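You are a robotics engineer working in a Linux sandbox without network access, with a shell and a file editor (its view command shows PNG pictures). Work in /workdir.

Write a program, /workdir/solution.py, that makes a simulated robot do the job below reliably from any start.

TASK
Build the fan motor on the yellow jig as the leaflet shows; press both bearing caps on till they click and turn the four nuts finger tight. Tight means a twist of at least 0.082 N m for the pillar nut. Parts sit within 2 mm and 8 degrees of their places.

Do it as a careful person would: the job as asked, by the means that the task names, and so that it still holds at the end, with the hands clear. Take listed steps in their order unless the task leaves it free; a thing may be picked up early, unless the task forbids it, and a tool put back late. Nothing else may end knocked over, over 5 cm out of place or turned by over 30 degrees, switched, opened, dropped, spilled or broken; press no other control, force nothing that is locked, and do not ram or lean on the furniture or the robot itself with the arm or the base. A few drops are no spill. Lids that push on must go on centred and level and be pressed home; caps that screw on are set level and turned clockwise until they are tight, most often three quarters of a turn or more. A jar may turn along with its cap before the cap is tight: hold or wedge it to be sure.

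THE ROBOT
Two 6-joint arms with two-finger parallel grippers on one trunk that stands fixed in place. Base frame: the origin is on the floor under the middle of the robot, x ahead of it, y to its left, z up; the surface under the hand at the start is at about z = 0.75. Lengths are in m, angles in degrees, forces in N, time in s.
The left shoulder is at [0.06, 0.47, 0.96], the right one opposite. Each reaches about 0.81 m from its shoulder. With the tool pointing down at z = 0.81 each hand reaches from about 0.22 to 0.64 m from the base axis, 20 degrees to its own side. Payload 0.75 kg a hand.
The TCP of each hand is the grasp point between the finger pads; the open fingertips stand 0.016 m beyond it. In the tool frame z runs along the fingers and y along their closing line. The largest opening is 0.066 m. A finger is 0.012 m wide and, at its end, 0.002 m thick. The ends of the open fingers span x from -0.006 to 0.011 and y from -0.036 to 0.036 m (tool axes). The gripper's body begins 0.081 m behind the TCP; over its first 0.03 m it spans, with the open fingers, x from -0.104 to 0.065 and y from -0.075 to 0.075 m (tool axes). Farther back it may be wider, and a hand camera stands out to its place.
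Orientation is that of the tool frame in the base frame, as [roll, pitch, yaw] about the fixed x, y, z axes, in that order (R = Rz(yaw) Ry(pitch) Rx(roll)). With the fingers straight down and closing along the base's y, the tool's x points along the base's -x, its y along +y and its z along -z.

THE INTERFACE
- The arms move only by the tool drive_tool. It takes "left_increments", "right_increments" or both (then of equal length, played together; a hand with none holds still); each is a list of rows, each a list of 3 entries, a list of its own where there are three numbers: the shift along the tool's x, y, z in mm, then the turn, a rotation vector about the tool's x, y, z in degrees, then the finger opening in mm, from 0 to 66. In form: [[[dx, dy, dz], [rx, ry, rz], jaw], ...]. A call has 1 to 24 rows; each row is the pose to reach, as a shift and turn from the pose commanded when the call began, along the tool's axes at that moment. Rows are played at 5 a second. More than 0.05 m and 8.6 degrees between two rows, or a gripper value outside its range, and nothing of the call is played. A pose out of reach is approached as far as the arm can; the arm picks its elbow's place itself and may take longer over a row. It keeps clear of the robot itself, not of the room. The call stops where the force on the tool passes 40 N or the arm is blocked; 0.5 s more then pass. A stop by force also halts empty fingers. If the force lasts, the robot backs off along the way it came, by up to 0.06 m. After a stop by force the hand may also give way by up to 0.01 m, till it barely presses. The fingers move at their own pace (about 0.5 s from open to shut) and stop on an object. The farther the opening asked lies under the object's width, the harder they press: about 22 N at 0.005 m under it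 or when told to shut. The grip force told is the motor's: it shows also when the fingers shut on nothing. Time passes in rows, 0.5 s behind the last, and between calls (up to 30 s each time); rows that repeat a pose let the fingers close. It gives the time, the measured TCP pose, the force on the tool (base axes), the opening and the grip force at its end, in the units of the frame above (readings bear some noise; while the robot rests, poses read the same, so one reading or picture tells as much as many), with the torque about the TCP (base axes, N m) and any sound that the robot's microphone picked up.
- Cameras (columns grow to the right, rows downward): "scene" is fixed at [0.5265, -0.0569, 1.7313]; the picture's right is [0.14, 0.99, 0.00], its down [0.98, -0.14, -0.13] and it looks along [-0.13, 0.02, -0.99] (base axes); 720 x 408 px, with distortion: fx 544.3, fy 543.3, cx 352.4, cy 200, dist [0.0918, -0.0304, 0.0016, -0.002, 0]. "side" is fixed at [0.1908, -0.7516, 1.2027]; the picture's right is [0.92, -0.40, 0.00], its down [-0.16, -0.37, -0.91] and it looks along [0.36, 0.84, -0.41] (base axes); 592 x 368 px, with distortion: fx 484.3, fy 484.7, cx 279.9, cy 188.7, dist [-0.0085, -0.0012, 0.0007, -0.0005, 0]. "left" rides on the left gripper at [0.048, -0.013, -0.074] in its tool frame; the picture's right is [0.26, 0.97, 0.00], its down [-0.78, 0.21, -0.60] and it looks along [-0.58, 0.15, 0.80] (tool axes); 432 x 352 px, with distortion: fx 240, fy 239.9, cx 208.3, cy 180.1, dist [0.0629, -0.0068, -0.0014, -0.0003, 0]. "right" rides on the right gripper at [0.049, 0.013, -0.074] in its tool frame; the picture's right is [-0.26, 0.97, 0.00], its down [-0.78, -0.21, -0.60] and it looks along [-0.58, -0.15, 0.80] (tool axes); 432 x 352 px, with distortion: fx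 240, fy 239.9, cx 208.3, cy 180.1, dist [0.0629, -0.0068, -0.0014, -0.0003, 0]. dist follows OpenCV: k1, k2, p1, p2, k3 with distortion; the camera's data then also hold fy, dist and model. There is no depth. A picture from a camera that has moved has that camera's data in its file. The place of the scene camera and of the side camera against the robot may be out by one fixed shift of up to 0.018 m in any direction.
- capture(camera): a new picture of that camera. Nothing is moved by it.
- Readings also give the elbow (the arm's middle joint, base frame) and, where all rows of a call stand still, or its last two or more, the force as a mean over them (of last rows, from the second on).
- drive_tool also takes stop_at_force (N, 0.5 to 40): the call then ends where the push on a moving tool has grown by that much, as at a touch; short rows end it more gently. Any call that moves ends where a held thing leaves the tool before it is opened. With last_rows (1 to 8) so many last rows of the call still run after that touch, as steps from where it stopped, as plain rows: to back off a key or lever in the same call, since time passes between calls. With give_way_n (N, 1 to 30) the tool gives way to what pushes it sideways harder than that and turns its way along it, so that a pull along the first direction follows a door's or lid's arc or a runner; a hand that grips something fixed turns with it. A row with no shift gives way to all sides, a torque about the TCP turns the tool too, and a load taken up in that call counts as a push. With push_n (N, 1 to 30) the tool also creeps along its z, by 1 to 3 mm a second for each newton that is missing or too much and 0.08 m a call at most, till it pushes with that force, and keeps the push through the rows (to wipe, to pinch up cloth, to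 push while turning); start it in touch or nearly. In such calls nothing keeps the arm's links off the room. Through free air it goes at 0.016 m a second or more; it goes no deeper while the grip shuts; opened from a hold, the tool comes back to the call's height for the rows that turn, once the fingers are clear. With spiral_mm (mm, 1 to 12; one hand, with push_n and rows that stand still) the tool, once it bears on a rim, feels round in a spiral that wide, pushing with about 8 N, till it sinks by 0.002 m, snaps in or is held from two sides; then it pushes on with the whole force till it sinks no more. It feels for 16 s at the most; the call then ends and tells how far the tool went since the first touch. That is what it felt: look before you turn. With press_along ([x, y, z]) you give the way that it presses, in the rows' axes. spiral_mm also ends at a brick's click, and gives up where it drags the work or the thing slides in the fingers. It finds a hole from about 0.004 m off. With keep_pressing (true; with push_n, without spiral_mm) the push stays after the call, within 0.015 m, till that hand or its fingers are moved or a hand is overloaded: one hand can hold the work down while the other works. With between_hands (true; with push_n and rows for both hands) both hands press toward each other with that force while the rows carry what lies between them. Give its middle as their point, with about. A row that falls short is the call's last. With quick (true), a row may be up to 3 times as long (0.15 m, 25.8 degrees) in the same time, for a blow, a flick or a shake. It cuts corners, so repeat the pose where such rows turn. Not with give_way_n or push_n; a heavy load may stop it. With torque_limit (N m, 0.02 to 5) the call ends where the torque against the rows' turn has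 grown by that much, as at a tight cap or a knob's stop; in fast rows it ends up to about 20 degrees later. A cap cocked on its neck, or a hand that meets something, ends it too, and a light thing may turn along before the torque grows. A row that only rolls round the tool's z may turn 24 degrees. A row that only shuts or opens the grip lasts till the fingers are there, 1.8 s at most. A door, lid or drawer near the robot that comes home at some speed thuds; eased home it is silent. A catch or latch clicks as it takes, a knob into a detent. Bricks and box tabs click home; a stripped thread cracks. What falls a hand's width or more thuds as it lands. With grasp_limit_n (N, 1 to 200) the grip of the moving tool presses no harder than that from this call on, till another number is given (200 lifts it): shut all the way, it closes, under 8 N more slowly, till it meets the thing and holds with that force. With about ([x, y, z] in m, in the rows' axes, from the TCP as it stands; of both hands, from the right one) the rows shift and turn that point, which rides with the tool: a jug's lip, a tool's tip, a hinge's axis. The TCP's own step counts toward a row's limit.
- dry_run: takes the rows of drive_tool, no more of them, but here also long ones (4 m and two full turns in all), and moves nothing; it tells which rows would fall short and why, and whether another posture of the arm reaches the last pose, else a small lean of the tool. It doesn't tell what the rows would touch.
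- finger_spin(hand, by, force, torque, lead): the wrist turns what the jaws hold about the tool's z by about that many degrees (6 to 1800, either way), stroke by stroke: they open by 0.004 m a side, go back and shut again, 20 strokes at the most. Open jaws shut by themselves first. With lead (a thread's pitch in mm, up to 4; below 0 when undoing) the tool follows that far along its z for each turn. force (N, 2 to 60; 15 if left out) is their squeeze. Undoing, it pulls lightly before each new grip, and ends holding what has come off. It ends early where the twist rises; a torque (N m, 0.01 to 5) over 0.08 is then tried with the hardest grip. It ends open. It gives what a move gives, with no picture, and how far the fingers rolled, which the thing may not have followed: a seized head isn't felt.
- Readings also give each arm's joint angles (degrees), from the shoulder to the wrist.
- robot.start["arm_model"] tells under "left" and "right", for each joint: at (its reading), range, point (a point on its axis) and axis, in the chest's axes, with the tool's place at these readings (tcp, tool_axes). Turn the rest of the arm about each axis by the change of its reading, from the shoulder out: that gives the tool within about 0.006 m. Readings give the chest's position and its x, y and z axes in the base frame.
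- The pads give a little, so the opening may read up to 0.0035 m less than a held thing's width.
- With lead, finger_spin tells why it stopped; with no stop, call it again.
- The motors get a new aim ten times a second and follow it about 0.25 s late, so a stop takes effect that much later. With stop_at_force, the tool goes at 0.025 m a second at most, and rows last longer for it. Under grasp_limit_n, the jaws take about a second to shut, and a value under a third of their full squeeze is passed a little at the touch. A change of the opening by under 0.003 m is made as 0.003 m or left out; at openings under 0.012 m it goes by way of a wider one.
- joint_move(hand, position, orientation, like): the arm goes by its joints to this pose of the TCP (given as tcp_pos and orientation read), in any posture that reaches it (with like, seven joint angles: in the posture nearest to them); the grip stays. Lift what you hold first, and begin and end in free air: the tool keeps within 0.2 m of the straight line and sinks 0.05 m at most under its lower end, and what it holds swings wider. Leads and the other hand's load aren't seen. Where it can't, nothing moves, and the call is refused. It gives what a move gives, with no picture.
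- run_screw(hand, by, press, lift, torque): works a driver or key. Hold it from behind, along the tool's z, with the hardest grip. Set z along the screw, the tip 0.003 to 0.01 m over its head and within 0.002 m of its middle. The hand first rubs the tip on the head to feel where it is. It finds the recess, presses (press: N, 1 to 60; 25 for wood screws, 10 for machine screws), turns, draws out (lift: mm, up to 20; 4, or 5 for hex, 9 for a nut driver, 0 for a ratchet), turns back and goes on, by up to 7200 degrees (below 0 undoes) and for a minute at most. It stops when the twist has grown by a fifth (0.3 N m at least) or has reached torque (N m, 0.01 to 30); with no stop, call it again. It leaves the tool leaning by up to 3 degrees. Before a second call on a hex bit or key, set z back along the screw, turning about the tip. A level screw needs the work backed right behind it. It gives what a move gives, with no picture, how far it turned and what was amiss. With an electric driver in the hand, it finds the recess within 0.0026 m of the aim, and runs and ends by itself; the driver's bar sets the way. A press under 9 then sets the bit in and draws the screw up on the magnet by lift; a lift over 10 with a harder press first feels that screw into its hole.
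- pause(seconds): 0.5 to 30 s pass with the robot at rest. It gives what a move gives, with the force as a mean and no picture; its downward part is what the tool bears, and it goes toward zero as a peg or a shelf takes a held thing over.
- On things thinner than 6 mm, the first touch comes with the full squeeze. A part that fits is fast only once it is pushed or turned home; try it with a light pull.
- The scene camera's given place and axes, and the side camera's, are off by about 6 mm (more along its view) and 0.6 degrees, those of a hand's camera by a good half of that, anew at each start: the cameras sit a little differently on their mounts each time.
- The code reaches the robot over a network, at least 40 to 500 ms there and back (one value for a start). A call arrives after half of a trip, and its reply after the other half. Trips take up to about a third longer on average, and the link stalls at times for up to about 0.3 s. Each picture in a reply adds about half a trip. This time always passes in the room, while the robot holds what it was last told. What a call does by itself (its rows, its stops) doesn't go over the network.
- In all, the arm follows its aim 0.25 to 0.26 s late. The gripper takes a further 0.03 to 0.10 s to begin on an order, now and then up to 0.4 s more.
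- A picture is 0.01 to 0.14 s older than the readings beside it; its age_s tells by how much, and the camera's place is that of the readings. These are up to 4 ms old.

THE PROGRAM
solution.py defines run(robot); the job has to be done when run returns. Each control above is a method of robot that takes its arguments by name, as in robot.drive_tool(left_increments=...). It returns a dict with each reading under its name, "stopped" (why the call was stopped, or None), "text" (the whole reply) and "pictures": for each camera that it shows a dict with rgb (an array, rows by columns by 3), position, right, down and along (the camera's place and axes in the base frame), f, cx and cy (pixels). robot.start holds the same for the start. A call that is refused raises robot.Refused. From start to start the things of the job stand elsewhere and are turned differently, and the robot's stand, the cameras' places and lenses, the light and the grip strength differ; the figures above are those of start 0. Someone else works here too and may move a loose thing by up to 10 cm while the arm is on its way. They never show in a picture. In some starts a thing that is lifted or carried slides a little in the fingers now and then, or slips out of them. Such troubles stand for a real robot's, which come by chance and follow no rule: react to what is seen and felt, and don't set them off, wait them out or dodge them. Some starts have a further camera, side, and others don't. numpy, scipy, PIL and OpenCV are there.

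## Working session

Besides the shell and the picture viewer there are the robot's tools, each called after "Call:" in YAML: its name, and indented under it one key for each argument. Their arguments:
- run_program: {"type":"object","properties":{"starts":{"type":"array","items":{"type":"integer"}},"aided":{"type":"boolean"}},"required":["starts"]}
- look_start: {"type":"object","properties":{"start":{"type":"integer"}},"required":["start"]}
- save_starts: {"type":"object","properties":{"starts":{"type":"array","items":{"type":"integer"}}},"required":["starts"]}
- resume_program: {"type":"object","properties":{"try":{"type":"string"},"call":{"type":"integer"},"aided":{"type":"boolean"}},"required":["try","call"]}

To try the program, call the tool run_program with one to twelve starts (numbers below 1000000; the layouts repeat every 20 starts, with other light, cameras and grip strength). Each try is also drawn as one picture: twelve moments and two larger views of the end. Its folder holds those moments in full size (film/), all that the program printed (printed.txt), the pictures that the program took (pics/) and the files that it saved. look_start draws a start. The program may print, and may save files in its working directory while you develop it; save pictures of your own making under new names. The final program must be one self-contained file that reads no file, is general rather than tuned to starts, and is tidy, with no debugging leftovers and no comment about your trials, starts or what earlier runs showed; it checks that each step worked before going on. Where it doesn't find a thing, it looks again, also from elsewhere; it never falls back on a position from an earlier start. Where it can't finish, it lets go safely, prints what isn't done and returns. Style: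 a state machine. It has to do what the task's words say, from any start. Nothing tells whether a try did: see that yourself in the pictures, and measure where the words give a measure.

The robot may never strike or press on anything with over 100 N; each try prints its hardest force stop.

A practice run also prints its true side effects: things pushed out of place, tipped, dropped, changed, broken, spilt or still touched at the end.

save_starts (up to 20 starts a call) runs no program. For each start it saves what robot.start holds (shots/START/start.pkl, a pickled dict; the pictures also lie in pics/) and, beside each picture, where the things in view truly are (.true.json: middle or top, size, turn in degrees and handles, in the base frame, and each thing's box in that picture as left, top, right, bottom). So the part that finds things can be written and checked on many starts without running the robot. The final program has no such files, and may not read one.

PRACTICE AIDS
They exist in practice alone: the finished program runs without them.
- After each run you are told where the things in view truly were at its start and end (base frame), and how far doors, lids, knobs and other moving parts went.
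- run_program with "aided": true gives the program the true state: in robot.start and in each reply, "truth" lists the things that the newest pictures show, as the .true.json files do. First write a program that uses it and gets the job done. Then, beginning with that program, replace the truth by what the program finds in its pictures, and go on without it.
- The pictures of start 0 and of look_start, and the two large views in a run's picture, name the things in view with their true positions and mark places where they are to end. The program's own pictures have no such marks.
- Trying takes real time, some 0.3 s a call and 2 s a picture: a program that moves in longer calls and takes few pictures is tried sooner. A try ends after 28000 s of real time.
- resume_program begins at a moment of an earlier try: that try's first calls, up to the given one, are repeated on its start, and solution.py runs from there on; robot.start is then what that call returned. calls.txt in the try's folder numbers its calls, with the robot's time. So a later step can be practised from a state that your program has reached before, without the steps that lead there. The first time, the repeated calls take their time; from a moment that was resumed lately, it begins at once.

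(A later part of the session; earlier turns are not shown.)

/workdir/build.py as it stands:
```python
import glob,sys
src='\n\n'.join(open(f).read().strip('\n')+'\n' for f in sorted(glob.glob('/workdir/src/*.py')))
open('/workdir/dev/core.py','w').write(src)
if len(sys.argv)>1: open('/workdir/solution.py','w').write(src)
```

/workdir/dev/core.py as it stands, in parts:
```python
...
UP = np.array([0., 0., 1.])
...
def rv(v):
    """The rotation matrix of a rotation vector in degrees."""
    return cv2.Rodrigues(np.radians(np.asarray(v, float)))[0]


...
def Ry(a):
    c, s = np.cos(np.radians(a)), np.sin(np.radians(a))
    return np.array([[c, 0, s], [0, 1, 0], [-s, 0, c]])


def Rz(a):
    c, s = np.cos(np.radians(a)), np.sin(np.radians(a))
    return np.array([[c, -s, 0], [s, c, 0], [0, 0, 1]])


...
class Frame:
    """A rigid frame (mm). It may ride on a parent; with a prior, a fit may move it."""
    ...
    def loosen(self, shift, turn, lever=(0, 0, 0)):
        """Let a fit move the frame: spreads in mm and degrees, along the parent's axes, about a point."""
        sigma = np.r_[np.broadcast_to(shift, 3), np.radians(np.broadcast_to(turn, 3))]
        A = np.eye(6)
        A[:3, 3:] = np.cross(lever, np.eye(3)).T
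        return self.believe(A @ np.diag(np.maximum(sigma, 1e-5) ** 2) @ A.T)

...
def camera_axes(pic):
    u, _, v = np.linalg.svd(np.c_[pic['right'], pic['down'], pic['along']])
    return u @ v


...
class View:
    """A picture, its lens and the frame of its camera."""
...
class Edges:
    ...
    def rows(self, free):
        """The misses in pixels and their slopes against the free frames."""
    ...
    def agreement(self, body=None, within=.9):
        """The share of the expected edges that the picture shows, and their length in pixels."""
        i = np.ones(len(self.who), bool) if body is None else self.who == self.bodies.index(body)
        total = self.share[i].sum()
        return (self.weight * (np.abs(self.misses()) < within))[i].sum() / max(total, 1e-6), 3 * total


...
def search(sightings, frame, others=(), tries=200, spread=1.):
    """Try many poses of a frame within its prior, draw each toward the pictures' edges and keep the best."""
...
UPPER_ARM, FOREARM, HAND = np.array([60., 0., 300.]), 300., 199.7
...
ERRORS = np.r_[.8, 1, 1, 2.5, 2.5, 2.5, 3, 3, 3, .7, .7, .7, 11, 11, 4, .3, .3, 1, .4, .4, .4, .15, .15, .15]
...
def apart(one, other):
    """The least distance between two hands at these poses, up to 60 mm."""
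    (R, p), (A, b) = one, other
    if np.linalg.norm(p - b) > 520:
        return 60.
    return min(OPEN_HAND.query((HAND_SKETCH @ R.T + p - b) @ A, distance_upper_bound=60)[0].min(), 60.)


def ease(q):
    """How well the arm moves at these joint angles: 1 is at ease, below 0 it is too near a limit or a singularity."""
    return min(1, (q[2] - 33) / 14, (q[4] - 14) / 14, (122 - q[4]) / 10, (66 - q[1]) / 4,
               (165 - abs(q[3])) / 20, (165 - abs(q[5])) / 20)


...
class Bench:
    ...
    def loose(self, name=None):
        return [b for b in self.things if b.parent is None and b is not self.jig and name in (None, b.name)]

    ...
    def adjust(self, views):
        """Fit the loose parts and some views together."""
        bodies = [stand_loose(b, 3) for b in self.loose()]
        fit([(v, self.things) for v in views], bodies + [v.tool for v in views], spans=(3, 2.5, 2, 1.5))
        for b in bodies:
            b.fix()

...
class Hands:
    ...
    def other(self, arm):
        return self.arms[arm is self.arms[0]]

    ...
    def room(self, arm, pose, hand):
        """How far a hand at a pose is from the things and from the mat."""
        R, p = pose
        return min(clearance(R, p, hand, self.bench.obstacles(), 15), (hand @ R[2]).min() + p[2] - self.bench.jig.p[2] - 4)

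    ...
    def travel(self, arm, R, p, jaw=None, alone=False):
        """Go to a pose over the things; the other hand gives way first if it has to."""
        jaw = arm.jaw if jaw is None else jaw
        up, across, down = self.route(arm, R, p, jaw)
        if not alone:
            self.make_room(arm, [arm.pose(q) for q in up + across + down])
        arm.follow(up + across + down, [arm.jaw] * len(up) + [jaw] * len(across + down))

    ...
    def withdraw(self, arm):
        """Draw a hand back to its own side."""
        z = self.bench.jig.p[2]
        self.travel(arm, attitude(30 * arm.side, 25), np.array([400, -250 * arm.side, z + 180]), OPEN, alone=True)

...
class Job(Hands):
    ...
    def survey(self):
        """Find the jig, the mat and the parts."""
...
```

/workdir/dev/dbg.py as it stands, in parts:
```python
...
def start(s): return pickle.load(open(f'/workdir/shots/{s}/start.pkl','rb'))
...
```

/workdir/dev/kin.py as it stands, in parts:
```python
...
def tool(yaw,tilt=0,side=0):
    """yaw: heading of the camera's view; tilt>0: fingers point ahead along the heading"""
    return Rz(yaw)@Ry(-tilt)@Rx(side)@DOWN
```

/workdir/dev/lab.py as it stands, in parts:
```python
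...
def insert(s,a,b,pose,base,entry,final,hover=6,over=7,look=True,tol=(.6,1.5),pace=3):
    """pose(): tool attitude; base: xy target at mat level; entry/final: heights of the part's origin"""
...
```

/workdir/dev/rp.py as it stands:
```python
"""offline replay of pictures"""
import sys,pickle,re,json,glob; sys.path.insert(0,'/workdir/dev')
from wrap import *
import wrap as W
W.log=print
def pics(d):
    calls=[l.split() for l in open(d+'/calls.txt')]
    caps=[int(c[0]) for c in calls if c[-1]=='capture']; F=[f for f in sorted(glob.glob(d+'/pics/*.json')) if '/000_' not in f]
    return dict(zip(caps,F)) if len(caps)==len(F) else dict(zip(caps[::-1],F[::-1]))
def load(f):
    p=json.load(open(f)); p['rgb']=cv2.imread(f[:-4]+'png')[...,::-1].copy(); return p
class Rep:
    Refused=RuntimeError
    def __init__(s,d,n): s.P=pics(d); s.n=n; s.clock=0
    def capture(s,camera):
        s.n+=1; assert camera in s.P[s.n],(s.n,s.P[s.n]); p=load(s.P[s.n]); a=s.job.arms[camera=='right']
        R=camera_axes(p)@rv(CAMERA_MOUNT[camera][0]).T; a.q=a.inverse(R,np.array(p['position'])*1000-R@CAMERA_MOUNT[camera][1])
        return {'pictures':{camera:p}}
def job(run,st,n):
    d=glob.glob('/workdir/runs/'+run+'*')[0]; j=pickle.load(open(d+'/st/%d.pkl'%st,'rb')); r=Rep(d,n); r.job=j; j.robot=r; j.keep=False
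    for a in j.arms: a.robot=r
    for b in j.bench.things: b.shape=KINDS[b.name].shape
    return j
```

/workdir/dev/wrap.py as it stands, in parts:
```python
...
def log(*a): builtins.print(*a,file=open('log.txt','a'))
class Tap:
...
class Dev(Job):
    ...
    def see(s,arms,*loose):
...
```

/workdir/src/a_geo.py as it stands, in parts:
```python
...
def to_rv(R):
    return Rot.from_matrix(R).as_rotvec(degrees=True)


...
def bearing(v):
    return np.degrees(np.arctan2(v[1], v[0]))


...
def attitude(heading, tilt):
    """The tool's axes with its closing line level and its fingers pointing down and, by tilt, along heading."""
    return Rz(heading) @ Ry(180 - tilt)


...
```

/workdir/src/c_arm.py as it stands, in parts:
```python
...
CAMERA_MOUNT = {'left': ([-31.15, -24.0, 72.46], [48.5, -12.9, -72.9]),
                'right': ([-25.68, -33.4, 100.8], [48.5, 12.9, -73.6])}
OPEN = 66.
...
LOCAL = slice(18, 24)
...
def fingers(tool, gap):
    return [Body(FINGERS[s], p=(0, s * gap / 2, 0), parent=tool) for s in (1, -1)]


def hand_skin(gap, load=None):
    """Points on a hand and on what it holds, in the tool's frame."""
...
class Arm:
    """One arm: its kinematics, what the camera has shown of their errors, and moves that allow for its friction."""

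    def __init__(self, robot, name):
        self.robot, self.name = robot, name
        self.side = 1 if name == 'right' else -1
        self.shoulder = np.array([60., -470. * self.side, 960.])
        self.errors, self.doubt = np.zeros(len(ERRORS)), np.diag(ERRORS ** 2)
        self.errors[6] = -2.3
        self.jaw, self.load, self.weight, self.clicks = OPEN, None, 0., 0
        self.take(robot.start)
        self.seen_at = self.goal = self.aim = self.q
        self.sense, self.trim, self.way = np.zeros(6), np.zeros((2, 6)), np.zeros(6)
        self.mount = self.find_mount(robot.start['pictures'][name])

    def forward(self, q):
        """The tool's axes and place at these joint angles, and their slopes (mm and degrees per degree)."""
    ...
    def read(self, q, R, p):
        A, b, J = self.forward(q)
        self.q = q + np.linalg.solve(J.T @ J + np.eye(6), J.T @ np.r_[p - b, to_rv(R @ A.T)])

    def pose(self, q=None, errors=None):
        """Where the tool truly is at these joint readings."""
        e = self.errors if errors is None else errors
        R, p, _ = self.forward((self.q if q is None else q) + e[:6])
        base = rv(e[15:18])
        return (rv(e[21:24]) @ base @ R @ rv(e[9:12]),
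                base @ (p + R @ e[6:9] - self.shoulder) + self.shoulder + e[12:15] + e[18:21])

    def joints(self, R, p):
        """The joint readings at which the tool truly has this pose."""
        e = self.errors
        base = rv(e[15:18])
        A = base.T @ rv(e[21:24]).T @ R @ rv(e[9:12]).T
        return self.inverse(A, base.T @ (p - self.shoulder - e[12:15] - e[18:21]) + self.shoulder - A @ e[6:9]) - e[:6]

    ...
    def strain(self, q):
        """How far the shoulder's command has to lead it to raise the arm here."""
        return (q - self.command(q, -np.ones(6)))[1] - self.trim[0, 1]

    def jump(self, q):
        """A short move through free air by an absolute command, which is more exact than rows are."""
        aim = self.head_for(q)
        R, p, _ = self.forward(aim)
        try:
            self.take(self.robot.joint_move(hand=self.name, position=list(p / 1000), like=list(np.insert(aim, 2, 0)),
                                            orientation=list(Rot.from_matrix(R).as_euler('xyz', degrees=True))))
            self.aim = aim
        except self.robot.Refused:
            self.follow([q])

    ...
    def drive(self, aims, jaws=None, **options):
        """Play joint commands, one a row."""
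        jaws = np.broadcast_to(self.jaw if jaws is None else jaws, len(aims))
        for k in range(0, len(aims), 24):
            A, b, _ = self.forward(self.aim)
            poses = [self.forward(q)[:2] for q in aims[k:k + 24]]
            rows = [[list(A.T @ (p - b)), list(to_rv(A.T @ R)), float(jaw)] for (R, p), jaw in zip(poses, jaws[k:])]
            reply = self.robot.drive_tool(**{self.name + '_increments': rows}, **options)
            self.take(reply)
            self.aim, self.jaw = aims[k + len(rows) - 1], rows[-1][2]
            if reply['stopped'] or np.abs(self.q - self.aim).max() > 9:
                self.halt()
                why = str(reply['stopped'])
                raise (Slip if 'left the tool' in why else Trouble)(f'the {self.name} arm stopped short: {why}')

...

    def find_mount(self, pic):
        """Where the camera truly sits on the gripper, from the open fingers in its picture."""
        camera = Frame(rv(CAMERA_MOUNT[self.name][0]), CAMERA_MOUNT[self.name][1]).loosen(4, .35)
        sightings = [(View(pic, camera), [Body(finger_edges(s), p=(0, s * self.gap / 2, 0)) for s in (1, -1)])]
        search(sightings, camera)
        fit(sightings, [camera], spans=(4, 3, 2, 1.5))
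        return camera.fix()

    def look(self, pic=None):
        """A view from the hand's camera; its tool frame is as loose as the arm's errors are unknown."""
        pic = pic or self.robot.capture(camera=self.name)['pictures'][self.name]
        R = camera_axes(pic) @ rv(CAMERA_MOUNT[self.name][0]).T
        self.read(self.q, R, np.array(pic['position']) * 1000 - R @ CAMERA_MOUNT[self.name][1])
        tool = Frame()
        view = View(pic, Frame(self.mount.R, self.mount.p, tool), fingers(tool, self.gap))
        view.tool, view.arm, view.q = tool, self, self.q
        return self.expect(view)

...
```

```bash
cd /workdir; python3 - <<'E'
import re
s=open('src/c_arm.py').read()
s=s.replace('''    """One arm: its kinematics, what the camera has shown of their errors, and moves that allow for its friction."""

''','''    """One arm: its kinematics, what the camera has shown of their errors, and moves that allow for its friction."""
    just_driven = None

''')
s=s.replace('''        self.mount = self.find_mount(robot.start['pictures'][name])
''','''        self.told_mount = self.mount_in(robot.start['pictures'][name])
        self.mount = self.find_mount(robot.start['pictures'][name])
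''')
s=s.replace('''            self.aim = aim
        except self.robot.Refused:''','''            self.aim, Arm.just_driven = aim, None
        except self.robot.Refused:''')
s=s.replace('''            self.aim, self.jaw = aims[k + len(rows) - 1], rows[-1][2]
''','''            self.aim, self.jaw, Arm.just_driven = aims[k + len(rows) - 1], rows[-1][2], self
''')
s=s.replace('''    def find_mount(self, pic):''','''    def mount_in(self, pic):
        """The camera's axes and place against the tool's readings, as a picture's data give them."""
        R, p, _ = self.forward(self.q)
        return R.T @ camera_axes(pic), R.T @ (np.array(pic['position']) * 1000 - p)

    def find_mount(self, pic):''')
s=s.replace('''    def look(self, pic=None):
        """A view from the hand's camera; its tool frame is as loose as the arm's errors are unknown."""
        pic = pic or self.robot.capture(camera=self.name)['pictures'][self.name]
        R = camera_axes(pic) @ rv(CAMERA_MOUNT[self.name][0]).T
        self.read(self.q, R, np.array(pic['position']) * 1000 - R @ CAMERA_MOUNT[self.name][1])
''','''    def look(self):
        """A view from the hand's camera. Its data also tell how far the joints have crept since the last readings."""
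        pic = self.robot.capture(camera=self.name)['pictures'][self.name]
        if Arm.just_driven is self:
            self.told_mount, Arm.just_driven = self.mount_in(pic), None
        R = camera_axes(pic) @ self.told_mount[0].T
        self.read(self.q, R, np.array(pic['position']) * 1000 - R @ self.told_mount[1])
''')
open('src/c_arm.py','w').write(s)
E
python3 build.py
cat > solution.py <<'E'
import sys; sys.path.insert(0,'/workdir/dev')
from wrap import *
def run(robot):
    j=Dev(Tap(robot)); j.keep=False; j.survey(); b=j.bench; rng=np.random.default_rng(1); data=[]
    pickle.dump(j,open('job.pkl','wb'))
    for a in j.arms:
        j.withdraw(j.other(a)); poses=[]
        while len(poses)<26:
            pt=b.jig.p+[rng.uniform(-130,40),-a.side*rng.uniform(-20,200),0]; h=bearing(pt-a.shoulder)+rng.uniform(-65,65); t=rng.uniform(15,52)
            R=attitude(h,t); p=pt+rng.uniform(110,170)*UP-R[:,2]*20
            if ease(a.joints(R,p))>.3 and j.room(a,(R,p),hand_skin(OPEN))>14 and apart((R,p),j.other(a).pose())>30 and a.strain(a.joints(R,p))<3: poses.append((R,p))
        q=a.q
        while poses:
            k=int(np.argmin([np.linalg.norm(a.joints(*x)-q) for x in poses])); R,p=poses.pop(k)
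            try: j.travel(a,R,p,OPEN,alone=True)
            except Trouble as e: log(e); continue
            q=a.q; a.doubt[LOCAL,LOCAL]+=np.diag([2.,2,2,.5,.5,.5])**2
            v,=j.see([a]); data.append((a.name,j.robot.n,v.q,v.tool.R,v.tool.p,v.tool.cov,a.aim))
    pickle.dump(data,open('data.pkl','wb')); print('END',j.robot.clock)
E
```

```text
(no output)
```

Call:
run_program:
  starts: [8,44,42,47]

```text
start 8: the program ran to its end; ended at 198 s after 121 calls; force stops 0; side effects: none; picture: runs/046_start8/film.png
truly, at the start (base frame, m): rear end bell middle [0.475, 0.075, 0.768], turned -90.0 degrees; front end bell middle [0.475, -0.195, 0.769], turned -90.0 degrees; stator middle [0.585, 0.075, 0.778], turned -90.0 degrees; armature middle [0.595, 0.165, 0.825], turned -90.0 degrees; nylon spacer middle [0.595, 0.215, 0.764], turned -90.0 degrees; shaft bush middle [0.455, 0.155, 0.763], turned -90.0 degrees; felt ring middle [0.455, 0.208, 0.762], turned -90.0 degrees; shaft bush middle [0.455, -0.275, 0.763], turned -90.0 degrees; felt ring middle [0.455, -0.328, 0.762], turned -90.0 degrees; fibre washer middle [0.57, -0.175, 0.769], turned -90.0 degrees; fibre washer middle [0.57, -0.223, 0.769], turned -90.0 degrees; fibre washer middle [0.57, -0.271, 0.769], turned -90.0 degrees; fibre washer middle [0.57, -0.319, 0.769], turned -90.0 degrees; bearing cap middle [0.515, 0.175, 0.764], turned -90.0 degrees; bearing cap middle [0.515, -0.295, 0.764], turned -90.0 degrees; pillar nut middle [0.62, -0.175, 0.769], turned -90.0 degrees
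truly, at the end (base frame, m): rear end bell middle [0.475, 0.075, 0.768], turned -90.0 degrees; front end bell middle [0.475, -0.195, 0.769], turned -90.0 degrees; stator middle [0.585, 0.075, 0.778], turned -90.0 degrees; armature middle [0.595, 0.165, 0.825], turned -90.0 degrees; nylon spacer middle [0.595, 0.215, 0.764], turned -90.0 degrees; shaft bush middle [0.455, 0.155, 0.763], turned -90.0 degrees; felt ring middle [0.455, 0.208, 0.762], turned -90.0 degrees; shaft bush middle [0.455, -0.275, 0.763], turned -90.0 degrees; felt ring middle [0.455, -0.328, 0.762], turned -90.0 degrees; fibre washer middle [0.57, -0.175, 0.769], turned -90.0 degrees; fibre washer middle [0.57, -0.223, 0.769], turned -90.0 degrees; fibre washer middle [0.57, -0.271, 0.769], turned -90.0 degrees; fibre washer middle [0.57, -0.319, 0.769], turned -90.0 degrees; bearing cap middle [0.515, 0.175, 0.764], turned -90.0 degrees; bearing cap middle [0.515, -0.295, 0.764], turned -90.0 degrees; pillar nut middle [0.62, -0.175, 0.769], turned -90.0 degrees
END 197.8

start 44: the program ran to its end; ended at 215 s after 117 calls; force stops 0; side effects: none; picture: runs/046_start44/film.png
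truly, at the start (base frame, m): rear end bell middle [0.475, 0.075, 0.768], turned -90.0 degrees; front end bell middle [0.475, -0.195, 0.769], turned -90.0 degrees; stator middle [0.585, 0.075, 0.778], turned -90.0 degrees; armature middle [0.595, 0.165, 0.825], turned -90.0 degrees; nylon spacer middle [0.595, 0.215, 0.764], turned -90.0 degrees; shaft bush middle [0.455, 0.155, 0.763], turned -90.0 degrees; felt ring middle [0.455, 0.208, 0.762], turned -90.0 degrees; shaft bush middle [0.455, -0.275, 0.763], turned -90.0 degrees; felt ring middle [0.455, -0.328, 0.762], turned -90.0 degrees; fibre washer middle [0.57, -0.175, 0.769], turned -90.0 degrees; fibre washer middle [0.57, -0.223, 0.769], turned -90.0 degrees; fibre washer middle [0.57, -0.271, 0.769], turned -90.0 degrees; fibre washer middle [0.57, -0.319, 0.769], turned -90.0 degrees; bearing cap middle [0.515, 0.175, 0.764], turned -90.0 degrees; bearing cap middle [0.515, -0.295, 0.764], turned -90.0 degrees; pillar nut middle [0.62, -0.175, 0.769], turned -90.0 degrees
truly, at the end (base frame, m): rear end bell middle [0.475, 0.075, 0.768], turned -90.0 degrees; front end bell middle [0.475, -0.195, 0.769], turned -90.0 degrees; stator middle [0.585, 0.075, 0.778], turned -90.0 degrees; armature middle [0.595, 0.165, 0.825], turned -90.0 degrees; nylon spacer middle [0.595, 0.215, 0.764], turned -90.0 degrees; shaft bush middle [0.455, 0.155, 0.763], turned -90.0 degrees; felt ring middle [0.455, 0.208, 0.762], turned -90.0 degrees; shaft bush middle [0.455, -0.275, 0.763], turned -90.0 degrees; felt ring middle [0.455, -0.328, 0.762], turned -90.0 degrees; fibre washer middle [0.57, -0.175, 0.769], turned -90.0 degrees; fibre washer middle [0.57, -0.223, 0.769], turned -90.0 degrees; fibre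 washer middle [0.57, -0.271, 0.769], turned -90.0 degrees; fibre washer middle [0.57, -0.319, 0.769], turned -90.0 degrees; bearing cap middle [0.515, 0.175, 0.764], turned -90.0 degrees; bearing cap middle [0.515, -0.295, 0.764], turned -90.0 degrees; pillar nut middle [0.62, -0.175, 0.769], turned -90.0 degrees
END 214.1

start 42: the program ran to its end; ended at 206 s after 118 calls; force stops 0; side effects: none; picture: runs/046_start42/film.png
truly, at the start (base frame, m): rear end bell middle [0.475, 0.075, 0.768], turned -90.0 degrees; front end bell middle [0.475, -0.195, 0.769], turned -90.0 degrees; stator middle [0.585, 0.075, 0.778], turned -90.0 degrees; armature middle [0.595, 0.165, 0.825], turned -90.0 degrees; nylon spacer middle [0.595, 0.215, 0.764], turned -90.0 degrees; shaft bush middle [0.455, 0.155, 0.763], turned -90.0 degrees; felt ring middle [0.455, 0.208, 0.762], turned -90.0 degrees; shaft bush middle [0.455, -0.275, 0.763], turned -90.0 degrees; felt ring middle [0.455, -0.328, 0.762], turned -90.0 degrees; fibre washer middle [0.57, -0.175, 0.769], turned -90.0 degrees; fibre washer middle [0.57, -0.223, 0.769], turned -90.0 degrees; fibre washer middle [0.57, -0.271, 0.769], turned -90.0 degrees; fibre washer middle [0.57, -0.319, 0.769], turned -90.0 degrees; bearing cap middle [0.515, 0.175, 0.764], turned -90.0 degrees; bearing cap middle [0.515, -0.295, 0.764], turned -90.0 degrees; pillar nut middle [0.62, -0.175, 0.769], turned -90.0 degrees
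truly, at the end (base frame, m): rear end bell middle [0.475, 0.075, 0.768], turned -90.0 degrees; front end bell middle [0.475, -0.195, 0.769], turned -90.0 degrees; stator middle [0.585, 0.075, 0.778], turned -90.0 degrees; armature middle [0.595, 0.165, 0.825], turned -90.0 degrees; nylon spacer middle [0.595, 0.215, 0.764], turned -90.0 degrees; shaft bush middle [0.455, 0.155, 0.763], turned -90.0 degrees; felt ring middle [0.455, 0.208, 0.762], turned -90.0 degrees; shaft bush middle [0.455, -0.275, 0.763], turned -90.0 degrees; felt ring middle [0.455, -0.328, 0.762], turned -90.0 degrees; fibre washer middle [0.57, -0.175, 0.769], turned -90.0 degrees; fibre washer middle [0.57, -0.223, 0.769], turned -90.0 degrees; fibre washer middle [0.57, -0.271, 0.769], turned -90.0 degrees; fibre washer middle [0.57, -0.319, 0.769], turned -90.0 degrees; bearing cap middle [0.515, 0.175, 0.764], turned -90.0 degrees; bearing cap middle [0.515, -0.295, 0.764], turned -90.0 degrees; pillar nut middle [0.62, -0.175, 0.769], turned -90.0 degrees
END 205.8

start 47: the program ran to its end; ended at 237 s after 118 calls; force stops 0; side effects: none; picture: runs/046_start47/film.png
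truly, at the start (base frame, m): rear end bell middle [0.475, 0.075, 0.768], turned -90.0 degrees; front end bell middle [0.475, -0.195, 0.769], turned -90.0 degrees; stator middle [0.585, 0.075, 0.778], turned -90.0 degrees; armature middle [0.595, 0.165, 0.825], turned -90.0 degrees; nylon spacer middle [0.595, 0.215, 0.764], turned -90.0 degrees; shaft bush middle [0.455, 0.155, 0.763], turned -90.0 degrees; felt ring middle [0.455, 0.208, 0.762], turned -90.0 degrees; shaft bush middle [0.455, -0.275, 0.763], turned -90.0 degrees; felt ring middle [0.455, -0.328, 0.762], turned -90.0 degrees; fibre washer middle [0.57, -0.175, 0.769], turned -90.0 degrees; fibre washer middle [0.57, -0.223, 0.769], turned -90.0 degrees; fibre washer middle [0.57, -0.271, 0.769], turned -90.0 degrees; fibre washer middle [0.57, -0.319, 0.769], turned -90.0 degrees; bearing cap middle [0.515, 0.175, 0.764], turned -90.0 degrees; bearing cap middle [0.515, -0.295, 0.764], turned -90.0 degrees; pillar nut middle [0.62, -0.175, 0.769], turned -90.0 degrees
truly, at the end (base frame, m): rear end bell middle [0.475, 0.075, 0.768], turned -90.0 degrees; front end bell middle [0.475, -0.195, 0.769], turned -90.0 degrees; stator middle [0.585, 0.075, 0.778], turned -90.0 degrees; armature middle [0.595, 0.165, 0.825], turned -90.0 degrees; nylon spacer middle [0.595, 0.215, 0.764], turned -90.0 degrees; shaft bush middle [0.455, 0.155, 0.763], turned -90.0 degrees; felt ring middle [0.455, 0.208, 0.762], turned -90.0 degrees; shaft bush middle [0.455, -0.275, 0.763], turned -90.0 degrees; felt ring middle [0.455, -0.328, 0.762], turned -90.0 degrees; fibre washer middle [0.57, -0.175, 0.769], turned -90.0 degrees; fibre washer middle [0.57, -0.223, 0.769], turned -90.0 degrees; fibre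 washer middle [0.57, -0.271, 0.769], turned -90.0 degrees; fibre washer middle [0.57, -0.319, 0.769], turned -90.0 degrees; bearing cap middle [0.515, 0.175, 0.764], turned -90.0 degrees; bearing cap middle [0.515, -0.295, 0.764], turned -90.0 degrees; pillar nut middle [0.62, -0.175, 0.769], turned -90.0 degrees
END 236.6
```

```bash
cd /workdir; for s in 8 44 42 47; do echo == $s; grep ' see ' runs/046_start$s/log.txt | awk '{printf "%s ", $4}' ; echo; done
cat > dev/q5.py <<'E'
from rp import *
from scipy.optimize import least_squares
def views(d):
    j=pickle.load(open(d+'/job.pkl','rb')); data=pickle.load(open(d+'/data.pkl','rb')); P=pics(d); V=[]
    for name,n,q,R,p,cov,aim in data:
        a=j.arms[name=='right']; tool=Frame(R,p); v=View(load(P[n]),Frame(a.mount.R,a.mount.p,tool),fingers(tool,66)); v.tool,v.arm,v.q,v.aim=tool,a,q,aim; V.append(v)
    return j,V
for s in (8,44,42,47):
    d='/workdir/runs/046_start%d'%s; j,V=views(d); b=j.bench; T=b.things
    for it in range(2):
        for v in V:
            best=None
            for k in (1,3):
                t=Frame(v.tool.R,v.tool.p); R0,p0=v.tool.R.copy(),v.tool.p.copy()
                v.tool.loosen(1.5*k,.4*k); search([(v,T)],v.tool,T,tries=100*k); e=fit([(v,T)],[v.tool],T,spans=(3,2,1.5))[0]; sc=e.agreement()
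                if best is None or sc[0]>best[0][0]+.02: best=(sc,v.tool.R.copy(),v.tool.p.copy(),v.tool.cov)
                v.tool.R,v.tool.p=R0,p0
                if sc[0]>.68: break
            v.sc,v.tool.R,v.tool.p,v.tool.cov=best
        G=[v for v in V if v.sc[0]>.5]
        for v in G: v.tool.loosen(1.5,.4)
        p0=[x.p.copy() for x in b.loose()]; b.adjust(G[::2]); print(s,'map moved',max(np.linalg.norm(x.p-p) for x,p in zip(b.loose(),p0)).round(1),len(G),np.round(np.median([v.sc[0] for v in V]),2))
    pickle.dump([(v.arm.name,v.q,v.tool.R,v.tool.p,v.tool.cov,v.sc,v.aim) for v in V],open(d+'/ref.pkl','wb'))
E
cd dev; time python3 q5.py
```

```text
== 8
0.84/1465 0.79/1496 0.79/1669 0.78/1722 0.82/1903 0.80/2249 0.74/1834 0.78/1930 0.77/2142 0.78/2299 0.71/1851 0.79/1446 0.78/1408 0.78/2026 0.76/1659 0.78/1906 0.84/1469 0.76/1002 0.74/915 0.81/1319 0.79/2632 0.80/1840 0.83/1598 0.85/2213 0.82/2247 0.82/2027 0.81/1681 0.76/2218 0.75/2535 0.78/2076 0.85/2160 0.82/2199 0.87/1226 0.80/1612 0.80/1484 0.82/1303 0.79/1057 0.72/1067 0.79/1997 0.80/2214 0.74/1990 0.80/1288 0.78/2190 0.84/1683 0.79/1340 0.75/869 0.79/2644 0.78/1565 0.79/1960 0.82/1967 0.73/1775 0.79/1246 0.79/1836 
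== 44
0.77/1556 0.72/1684 0.72/1787 0.70/1938 0.70/2063 0.75/2360 0.70/2036 0.71/2004 0.71/2242 0.75/2360 0.65/1894 0.76/1532 0.77/1561 0.69/1985 0.71/1713 0.74/2087 0.78/2136 0.74/2257 0.71/1544 0.72/960 0.67/907 0.75/1458 0.71/2681 0.76/1893 0.77/1714 0.76/2061 0.75/1764 0.74/2703 0.74/2163 0.76/2038 0.82/2189 0.75/1171 0.79/2275 0.81/1326 0.76/1711 0.78/1626 0.74/1298 0.73/2247 0.78/1776 0.75/2068 0.72/2362 0.74/2006 0.67/1132 0.74/1024 0.79/1547 0.72/855 0.76/2626 0.74/1472 0.74/1888 0.82/1936 0.73/1762 0.79/1087 0.78/1860 
== 42
0.74/1169 0.77/1582 0.75/1764 0.77/1921 0.77/2015 0.77/2284 0.72/1969 0.74/1980 0.74/2229 0.77/2357 0.70/1875 0.73/812 0.78/1598 0.77/1510 0.75/2234 0.75/1796 0.76/2020 0.81/2383 0.82/2212 0.75/1673 0.72/1101 0.68/963 0.77/1389 0.77/2665 0.79/1891 0.82/1742 0.78/1656 0.73/2605 0.76/2366 0.75/2074 0.79/2270 0.76/1351 0.80/2350 0.83/1715 0.80/2156 0.80/2127 0.74/2447 0.73/1528 0.75/2200 0.75/2410 0.71/2219 0.70/1272 0.74/1183 0.78/1556 0.70/935 0.75/2995 0.71/1601 0.81/1553 0.73/1747 0.77/1856 0.72/1652 0.74/1411 0.72/1929 
== 47
0.78/1285 0.72/1747 0.69/1794 0.69/1983 0.70/2118 0.74/2321 0.68/2027 0.68/2024 0.69/2297 0.71/2523 0.63/1872 0.65/901 0.76/1782 0.69/1616 0.67/2222 0.70/1793 0.70/2097 0.70/2351 0.74/2527 0.68/1693 0.61/1165 0.64/1028 0.70/1500 0.69/2787 0.72/1982 0.73/1833 0.71/1747 0.72/2637 0.75/2259 0.75/2061 0.79/2137 0.76/2249 0.84/1224 0.79/1908 0.77/1593 0.80/1303 0.75/1080 0.72/1089 0.73/2002 0.72/2308 0.71/2041 0.73/1310 0.73/2248 0.79/1772 0.76/1506 0.73/900 0.76/2707 0.67/1609 0.73/1979 0.80/1877 0.71/1699 0.78/1289 0.75/1775 
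8 map moved 0.7 52 0.79
8 map moved 0.2 52 0.8
44 map moved 1.1 52 0.74
44 map moved 0.3 52 0.75
42 map moved 1.8 52 0.76
42 map moved 0.3 52 0.77
47 map moved 1.2 52 0.72
47 map moved 0.2 52 0.74
real	0m56.203s
user	1m42.227s
sys	0m1.393s
```

```bash
cd /workdir/dev; cat > q6.py <<'E'
from rp import *
from p1 import Fake
A={n:Arm(Fake,n) for n in('left','right')}
def torque(a,q):
    # gravity torque (Nm) of hand (mass at 100mm before tcp), forearm, upper arm about each joint
    s=a.side; R1=Rz(s*q[0]); R3=R1@Ry(q[1]+q[2]); elbow=a.shoulder+R1@Ry(q[1])@UPPER_ARM; wrist=elbow+R3[:,2]*FOREARM
    R5=R3@Rz(s*q[3])@Ry(q[4]); R=R5@Rz(s*q[5])
    axes=np.array([s*UP,R1[:,1],R1[:,1],s*R3[:,2],R5[:,1],s*R5[:,2]]); O=np.array([a.shoulder,a.shoulder,elbow,wrist,wrist,wrist])
    M=[(1.0,wrist+R5[:,2]*100,6),(.8,(elbow+wrist)/2,3),(.8,(elbow+a.shoulder)/2,2)]; t=np.zeros(6)
    for m,c,n in M: t[:n]+=(np.cross(c-O,-m*9.81*UP)*axes).sum(1)[:n]/1000
    t[5]=np.cross(R[:,0]*30,-.2*9.81*UP)@axes[5]/1000
    return t
def build(a,D,feats):
    rows=[];ys=[]
    for name,q,R,p,cov,sc,aim in D:
        e=np.zeros(24); Rm,pm=a.pose(q,a.errors); 
        S=np.array([np.r_[b-pm,to_rv(A_@Rm.T)] for A_,b in [a.pose(q,a.errors+d) for d in np.eye(24)[:18]*.01]]).T/.01
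        F=[S[:,j]*f(a,q,aim) for j,f,_ in feats]
        rows.append(np.c_[S,np.array(F).T] if F else S); ys.append(np.r_[p-pm,to_rv(R@Rm.T)])
    return np.array(rows),np.array(ys)
W_=1/np.array([.4,.4,.4,.15,.15,.15])
def solve(X,Y,sig,e0):
    Xw=(X*W_[:,None]).reshape(-1,X.shape[2]); Yw=(Y*W_).ravel(); P=np.diag(1/sig**2)
    return np.linalg.solve(Xw.T@Xw+P,Xw.T@Yw-P@e0)
def trial(feats,show=False):
    out=[];cv=[]
    for s in (8,44,42,47):
        D=pickle.load(open('/workdir/runs/046_start%d/ref.pkl'%s,'rb'))
        for n,a in A.items():
            Dn=[d for d in D if d[0]==n]; a.errors=np.zeros(24); sig=np.r_[ERRORS[:18],[f[2] for f in feats]]
            for it in range(3):
                X,Y=build(a,Dn,feats); x=solve(X,Y,sig,np.r_[a.errors[:18],np.zeros(len(feats))])
                if it<2: a.errors[:18]+=x[:18]
            r=Y-X@x; out.append(r)
            for k in range(len(Dn)):
                i=np.arange(len(Dn))!=k; cv.append(Y[k]-X[k]@solve(X[i],Y[i],sig,np.r_[a.errors[:18],np.zeros(len(feats))]))
            if show: print(s,n[0],'rms',r.std(0),(a.errors[:18]+x[:18]).round(1),x[18:])
    cv=np.array(cv); return np.concatenate(out).std(0),cv.std(0),np.abs(cv).max(0)
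if __name__=='__main__':
    print(trial([],True))
    gain=[(j,lambda a,q,aim,j=j:(q[j]-[45,25,80,0,60,0][j])/57.3,1.) for j in range(6)]
    print('gain',trial(gain,True))
    comp=[(j,lambda a,q,aim,j=j:torque(a,q)[j],1.) for j in range(1,6)]
    print('comp',trial(comp,True))
    play=[(j,lambda a,q,aim,j=j:np.tanh(torque(a,q)[j]/.05),1.) for j in (3,4,5)]
    print('play',trial(play,True))
    lag=[(j,lambda a,q,aim,j=j:(aim-q)[j],1.) for j in range(6)]
    print('lag',trial(lag,True))
E
time python3 q6.py
```

```text
8 l rms [0.26 0.31 0.28 0.08 0.1  0.05] [-0.6  0.2  0.2  2.8  3.2 -1.  -2.9 -0.  -0.4 -0.  -0.1  0.1 -2.5 -0.9 -5.7 -0.1 -0.2  1. ] []
8 r rms [0.23 0.24 0.37 0.04 0.11 0.04] [ -0.1   0.   -0.6   4.5  -0.5   2.8  -2.4   0.1   0.2   0.   -0.2   0.2  -0.9 -11.7  -7.2   0.4   0.2  -0.2] []
44 l rms [0.29 0.33 0.54 0.09 0.16 0.08] [ 0.6 -0.   0.2 -1.5 -0.8  3.4 -2.   0.1  0.2 -0.1 -0.2 -0.3  5.6  6.6 -1.1  0.1  0.1 -0.9] []
44 r rms [0.35 0.34 0.47 0.08 0.14 0.05] [-0.7 -0.  -0.   2.3  1.1 -0.3 -2.5  0.4  0.3  0.  -0.1 -0.  -6.4  5.2 -4.2  0.3  0.1 -1.1] []
42 l rms [0.26 0.24 0.4  0.07 0.11 0.06] [ -0.5   0.    0.1  -0.8  -2.3  -3.8  -2.2  -0.1   0.2  -0.1  -0.2   0.3 -24.5  -8.4  -1.3   0.2   0.1   0.8] []
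42 r rms [0.24 0.45 0.28 0.08 0.07 0.07] [ 0.8  0.3 -0.2 -1.5  2.1  2.2 -2.4  0.3 -0.2 -0.  -0.1  0.2 14.9 -6.6 -4.3  0.  -0.2  1.2] []
47 l rms [0.25 0.25 0.5  0.08 0.15 0.1 ] [ -0.6   0.1  -0.3   0.2  -1.9  -2.8  -2.6   0.   -0.6   0.   -0.3   0.2 -19.   -9.6  -0.5  -0.    0.2   0.9] []
47 r rms [0.26 0.32 0.47 0.08 0.14 0.06] [  0.6   0.2  -0.4   0.1  -1.6   1.2  -2.6   0.4   0.3   0.1  -0.2   0.1   5.4 -10.6  -3.    0.2   0.1   0.9] []
(array([0.27, 0.32, 0.42, 0.08, 0.12, 0.07]), array([0.31, 0.36, 0.47, 0.09, 0.13, 0.07]), array([1.09, 1.35, 1.6 , 0.43, 0.38, 0.33]))
8 l rms [0.24 0.28 0.28 0.08 0.09 0.05] [-0.6  0.2  0.2  2.8  3.2 -1.  -2.9 -0.  -0.1 -0.  -0.1  0.1 -2.4 -0.9 -5.5 -0.1 -0.3  1. ] [ 0.12  0.03  0.05 -0.04  0.07  0.02]
8 r rms [0.23 0.21 0.38 0.04 0.11 0.05] [ -0.1   0.   -0.5   4.5  -0.6   2.8  -2.4   0.1   0.2   0.   -0.2   0.2  -0.9 -11.8  -6.8   0.4   0.2  -0.2] [-0.04 -0.07 -0.05  0.02 -0.05  0.02]
44 l rms [0.28 0.3  0.5  0.1  0.16 0.08] [ 0.6  0.4 -0.1 -1.5 -0.9  3.4 -1.8  0.2  0.6 -0.1 -0.2 -0.3  5.   7.5  1.1 -0.   0.  -0.9] [-0.14  0.13  0.17  0.04 -0.03  0.08]
44 r rms [0.35 0.29 0.48 0.07 0.13 0.05] [-0.7  0.2 -0.1  2.3  1.  -0.3 -2.5  0.4  0.5  0.  -0.2 -0.  -6.7  5.  -2.6  0.3  0.  -1.1] [-0.11 -0.23 -0.1  -0.06 -0.07  0.03]
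42 l rms [0.23 0.2  0.39 0.07 0.11 0.06] [ -0.5   0.2   0.   -0.7  -2.3  -3.8  -2.1  -0.1   0.5  -0.1  -0.2   0.3 -24.6  -8.1  -0.8   0.1  -0.    0.8] [0.04 0.21 0.16 0.03 0.03 0.06]
42 r rms [0.25 0.34 0.3  0.07 0.07 0.08] [ 0.8  0.5 -0.2 -1.5  2.   2.2 -2.4  0.3 -0.3 -0.  -0.2  0.2 14.9 -6.5 -3.5  0.  -0.2  1.2] [-0.12 -0.26 -0.17 -0.09 -0.05 -0.  ]
47 l rms [0.24 0.25 0.43 0.07 0.14 0.09] [ -0.6   0.6  -0.6   0.2  -2.   -2.9  -2.3   0.1  -0.7   0.   -0.1   0.2 -19.9  -8.3   1.5  -0.1   0.2   0.9] [-0.21  0.28  0.34  0.25  0.14  0.14]
47 r rms [0.27 0.27 0.48 0.08 0.13 0.06] [  0.6   0.4  -0.3   0.1  -1.7   1.2  -2.6   0.3   0.5   0.1  -0.2   0.1   5.4 -10.5  -2.1   0.2   0.1   0.9] [-0.03 -0.13 -0.09 -0.12 -0.07 -0.01]
gain (array([0.26, 0.27, 0.41, 0.07, 0.12, 0.07]), array([0.31, 0.33, 0.47, 0.08, 0.13, 0.08]), array([1.12, 1.29, 1.44, 0.37, 0.39, 0.33]))
8 l rms [0.26 0.29 0.28 0.08 0.1  0.05] [-0.6  0.3  0.2  2.8  3.2 -1.  -2.9 -0.  -0.3 -0.  -0.1  0.1 -2.6 -0.7 -5.4 -0.1 -0.3  1. ] [-0.   -0.03  0.04 -0.03 -0.02]
8 r rms [0.23 0.24 0.38 0.04 0.11 0.04] [ -0.1   0.1  -0.7   4.5  -0.5   2.8  -2.5   0.1   0.3   0.   -0.2   0.2  -1.  -11.7  -7.    0.4   0.2  -0.2] [-0.01  0.02  0.01  0.    0.  ]
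44 l rms [0.29 0.35 0.5  0.1  0.15 0.08] [ 0.6  0.1 -0.2 -1.5 -0.9  3.4 -2.2  0.1  0.7 -0.1 -0.3 -0.3  5.9  6.4  0.  -0.1  0.  -0.9] [-0.    0.11  0.35  0.12 -0.01]
44 r rms [0.35 0.32 0.48 0.07 0.13 0.05] [-0.7  0.2 -0.4  2.2  1.1 -0.3 -2.6  0.4  0.6  0.  -0.2 -0.  -6.5  5.4 -3.2  0.4  0.  -1.1] [-0.02  0.1   0.2  -0.06 -0.01]
42 l rms [0.26 0.24 0.39 0.06 0.11 0.06] [ -0.5  -0.    0.1  -0.8  -2.4  -3.8  -2.3  -0.1   0.4  -0.1  -0.3   0.3 -24.2  -8.5  -1.    0.1  -0.    0.8] [0.01 0.03 0.19 0.06 0.02]
42 r rms [0.22 0.41 0.3  0.07 0.07 0.08] [ 0.8  0.6 -0.6 -1.5  2.1  2.2 -2.4  0.3  0.  -0.1 -0.1  0.2 14.9 -6.4 -3.5  0.  -0.2  1.2] [-0.02  0.12  0.18 -0.17 -0.02]
47 l rms [0.24 0.25 0.48 0.09 0.15 0.1 ] [ -0.6  -0.1  -0.3   0.2  -1.9  -2.8  -2.5   0.   -0.7   0.   -0.2   0.2 -18.7  -9.9  -1.2  -0.1   0.2   0.9] [ 0.01  0.03  0.03 -0.05  0.04]
47 r rms [0.26 0.29 0.48 0.07 0.13 0.06] [  0.6   0.5  -0.7   0.1  -1.7   1.2  -2.6   0.3   0.6   0.1  -0.2   0.1   5.5 -10.3  -2.1   0.3   0.1   0.9] [-0.01  0.09  0.23 -0.1   0.02]
comp (array([0.27, 0.3 , 0.42, 0.08, 0.12, 0.07]), array([0.31, 0.36, 0.48, 0.08, 0.13, 0.07]), array([1.16, 1.38, 1.52, 0.41, 0.37, 0.33]))
8 l rms [0.26 0.3  0.28 0.08 0.1  0.05] [-0.6  0.2  0.2  2.8  3.2 -1.  -2.8 -0.  -0.4 -0.  -0.1  0.1 -2.5 -0.9 -5.6 -0.1 -0.2  1. ] [ 0.   -0.02 -0.13]
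8 r rms [0.23 0.24 0.37 0.04 0.11 0.04] [ -0.1   0.   -0.5   4.5  -0.5   2.8  -2.5   0.1   0.2   0.   -0.2   0.2  -0.9 -11.7  -7.1   0.4   0.2  -0.2] [ 0.01  0.01 -0.02]
44 l rms [0.29 0.32 0.54 0.1  0.16 0.08] [ 0.6  0.   0.2 -1.5 -0.8  3.4 -2.1  0.1  0.2 -0.1 -0.2 -0.3  5.6  6.6 -0.9  0.1  0.1 -0.9] [ 0.02 -0.   -0.13]
44 r rms [0.35 0.34 0.47 0.08 0.13 0.04] [-0.7  0.  -0.   2.3  1.1 -0.3 -2.6  0.4  0.4  0.  -0.2 -0.  -6.3  5.3 -3.9  0.4  0.  -1.1] [ 0.05  0.01 -0.05]
42 l rms [0.25 0.23 0.4  0.07 0.11 0.06] [ -0.5   0.    0.1  -0.8  -2.3  -3.8  -2.2  -0.1   0.3  -0.1  -0.2   0.3 -24.5  -8.3  -1.1   0.2   0.1   0.8] [ 0.   -0.02  0.64]
42 r rms [0.22 0.44 0.28 0.08 0.07 0.07] [ 0.8  0.4 -0.2 -1.5  2.1  2.2 -2.5  0.4 -0.1 -0.  -0.1  0.2 14.9 -6.5 -4.   0.  -0.2  1.2] [ 0.05 -0.01 -0.07]
47 l rms [0.25 0.25 0.5  0.08 0.15 0.1 ] [ -0.6   0.2  -0.3   0.2  -1.9  -2.8  -2.5   0.   -0.6   0.   -0.3   0.2 -19.   -9.6  -0.4  -0.    0.2   0.9] [-0.01 -0.01  0.89]
47 r rms [0.25 0.3  0.47 0.08 0.13 0.06] [  0.6   0.3  -0.4   0.1  -1.6   1.2  -2.6   0.4   0.4   0.1  -0.2   0.1   5.4 -10.5  -2.6   0.2   0.1   0.9] [ 0.05 -0.02  0.1 ]
play (array([0.26, 0.31, 0.42, 0.08, 0.12, 0.06]), array([0.31, 0.36, 0.47, 0.09, 0.13, 0.07]), array([1.1 , 1.46, 1.6 , 0.43, 0.36, 0.33]))
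8 l rms [0.26 0.29 0.28 0.07 0.1  0.05] [-0.6  0.2  0.2  2.7  3.1 -1.  -2.9  0.  -0.4 -0.  -0.1  0.1 -2.5 -0.8 -5.6 -0.1 -0.2  1. ] [ 0.03  0.    0.03 -0.   -0.05  0.03]
8 r rms [0.23 0.22 0.32 0.05 0.11 0.04] [ -0.1   0.   -0.6   4.5  -0.5   2.8  -2.5   0.1   0.2   0.   -0.2   0.2  -0.9 -11.8  -7.2   0.4   0.2  -0.2] [-0.04  0.04  0.    0.06 -0.01  0.09]
44 l rms [0.3  0.33 0.5  0.1  0.16 0.08] [ 0.6  0.   0.2 -1.5 -0.8  3.4 -2.1  0.1  0.3 -0.1 -0.2 -0.3  5.5  6.6 -0.6  0.1  0.2 -0.9] [-0.03  0.01 -0.04 -0.05 -0.06  0.02]
44 r rms [0.31 0.32 0.38 0.08 0.14 0.04] [-0.7  0.  -0.1  2.3  1.2 -0.3 -2.4  0.5  0.3  0.  -0.1 -0.  -6.3  5.  -4.1  0.3  0.1 -1.1] [-0.07  0.04  0.11  0.02  0.16  0.05]
42 l rms [0.24 0.24 0.34 0.07 0.11 0.06] [ -0.5   0.1   0.1  -0.8  -2.3  -3.8  -2.3  -0.1   0.4  -0.1  -0.3   0.3 -24.5  -8.4  -1.    0.2   0.1   0.8] [ 0.01  0.02 -0.03 -0.07  0.04  0.01]
42 r rms [0.24 0.44 0.28 0.08 0.07 0.07] [ 0.8  0.4 -0.3 -1.5  2.1  2.2 -2.4  0.4 -0.1 -0.  -0.1  0.2 14.9 -6.6 -4.2  0.  -0.2  1.2] [-0.02  0.01  0.02 -0.03  0.09 -0.03]
47 l rms [0.25 0.24 0.42 0.08 0.15 0.1 ] [ -0.6   0.1  -0.3   0.2  -1.9  -2.9  -2.5   0.   -0.7   0.   -0.2   0.2 -19.   -9.6  -0.6  -0.    0.2   0.9] [-0.03  0.03  0.06  0.06  0.05  0.1 ]
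47 r rms [0.26 0.28 0.42 0.07 0.14 0.06] [  0.6   0.3  -0.4   0.1  -1.6   1.2  -2.6   0.4   0.3   0.1  -0.2   0.1   5.4 -10.7  -2.9   0.2   0.1   0.9] [-0.07  0.05  0.05 -0.02  0.13  0.02]
lag (array([0.26, 0.3 , 0.37, 0.08, 0.12, 0.07]), array([0.31, 0.36, 0.45, 0.09, 0.14, 0.07]), array([1.08, 1.42, 1.66, 0.42, 0.38, 0.32]))
real	0m7.797s
user	0m8.155s
sys	0m0.048s
```

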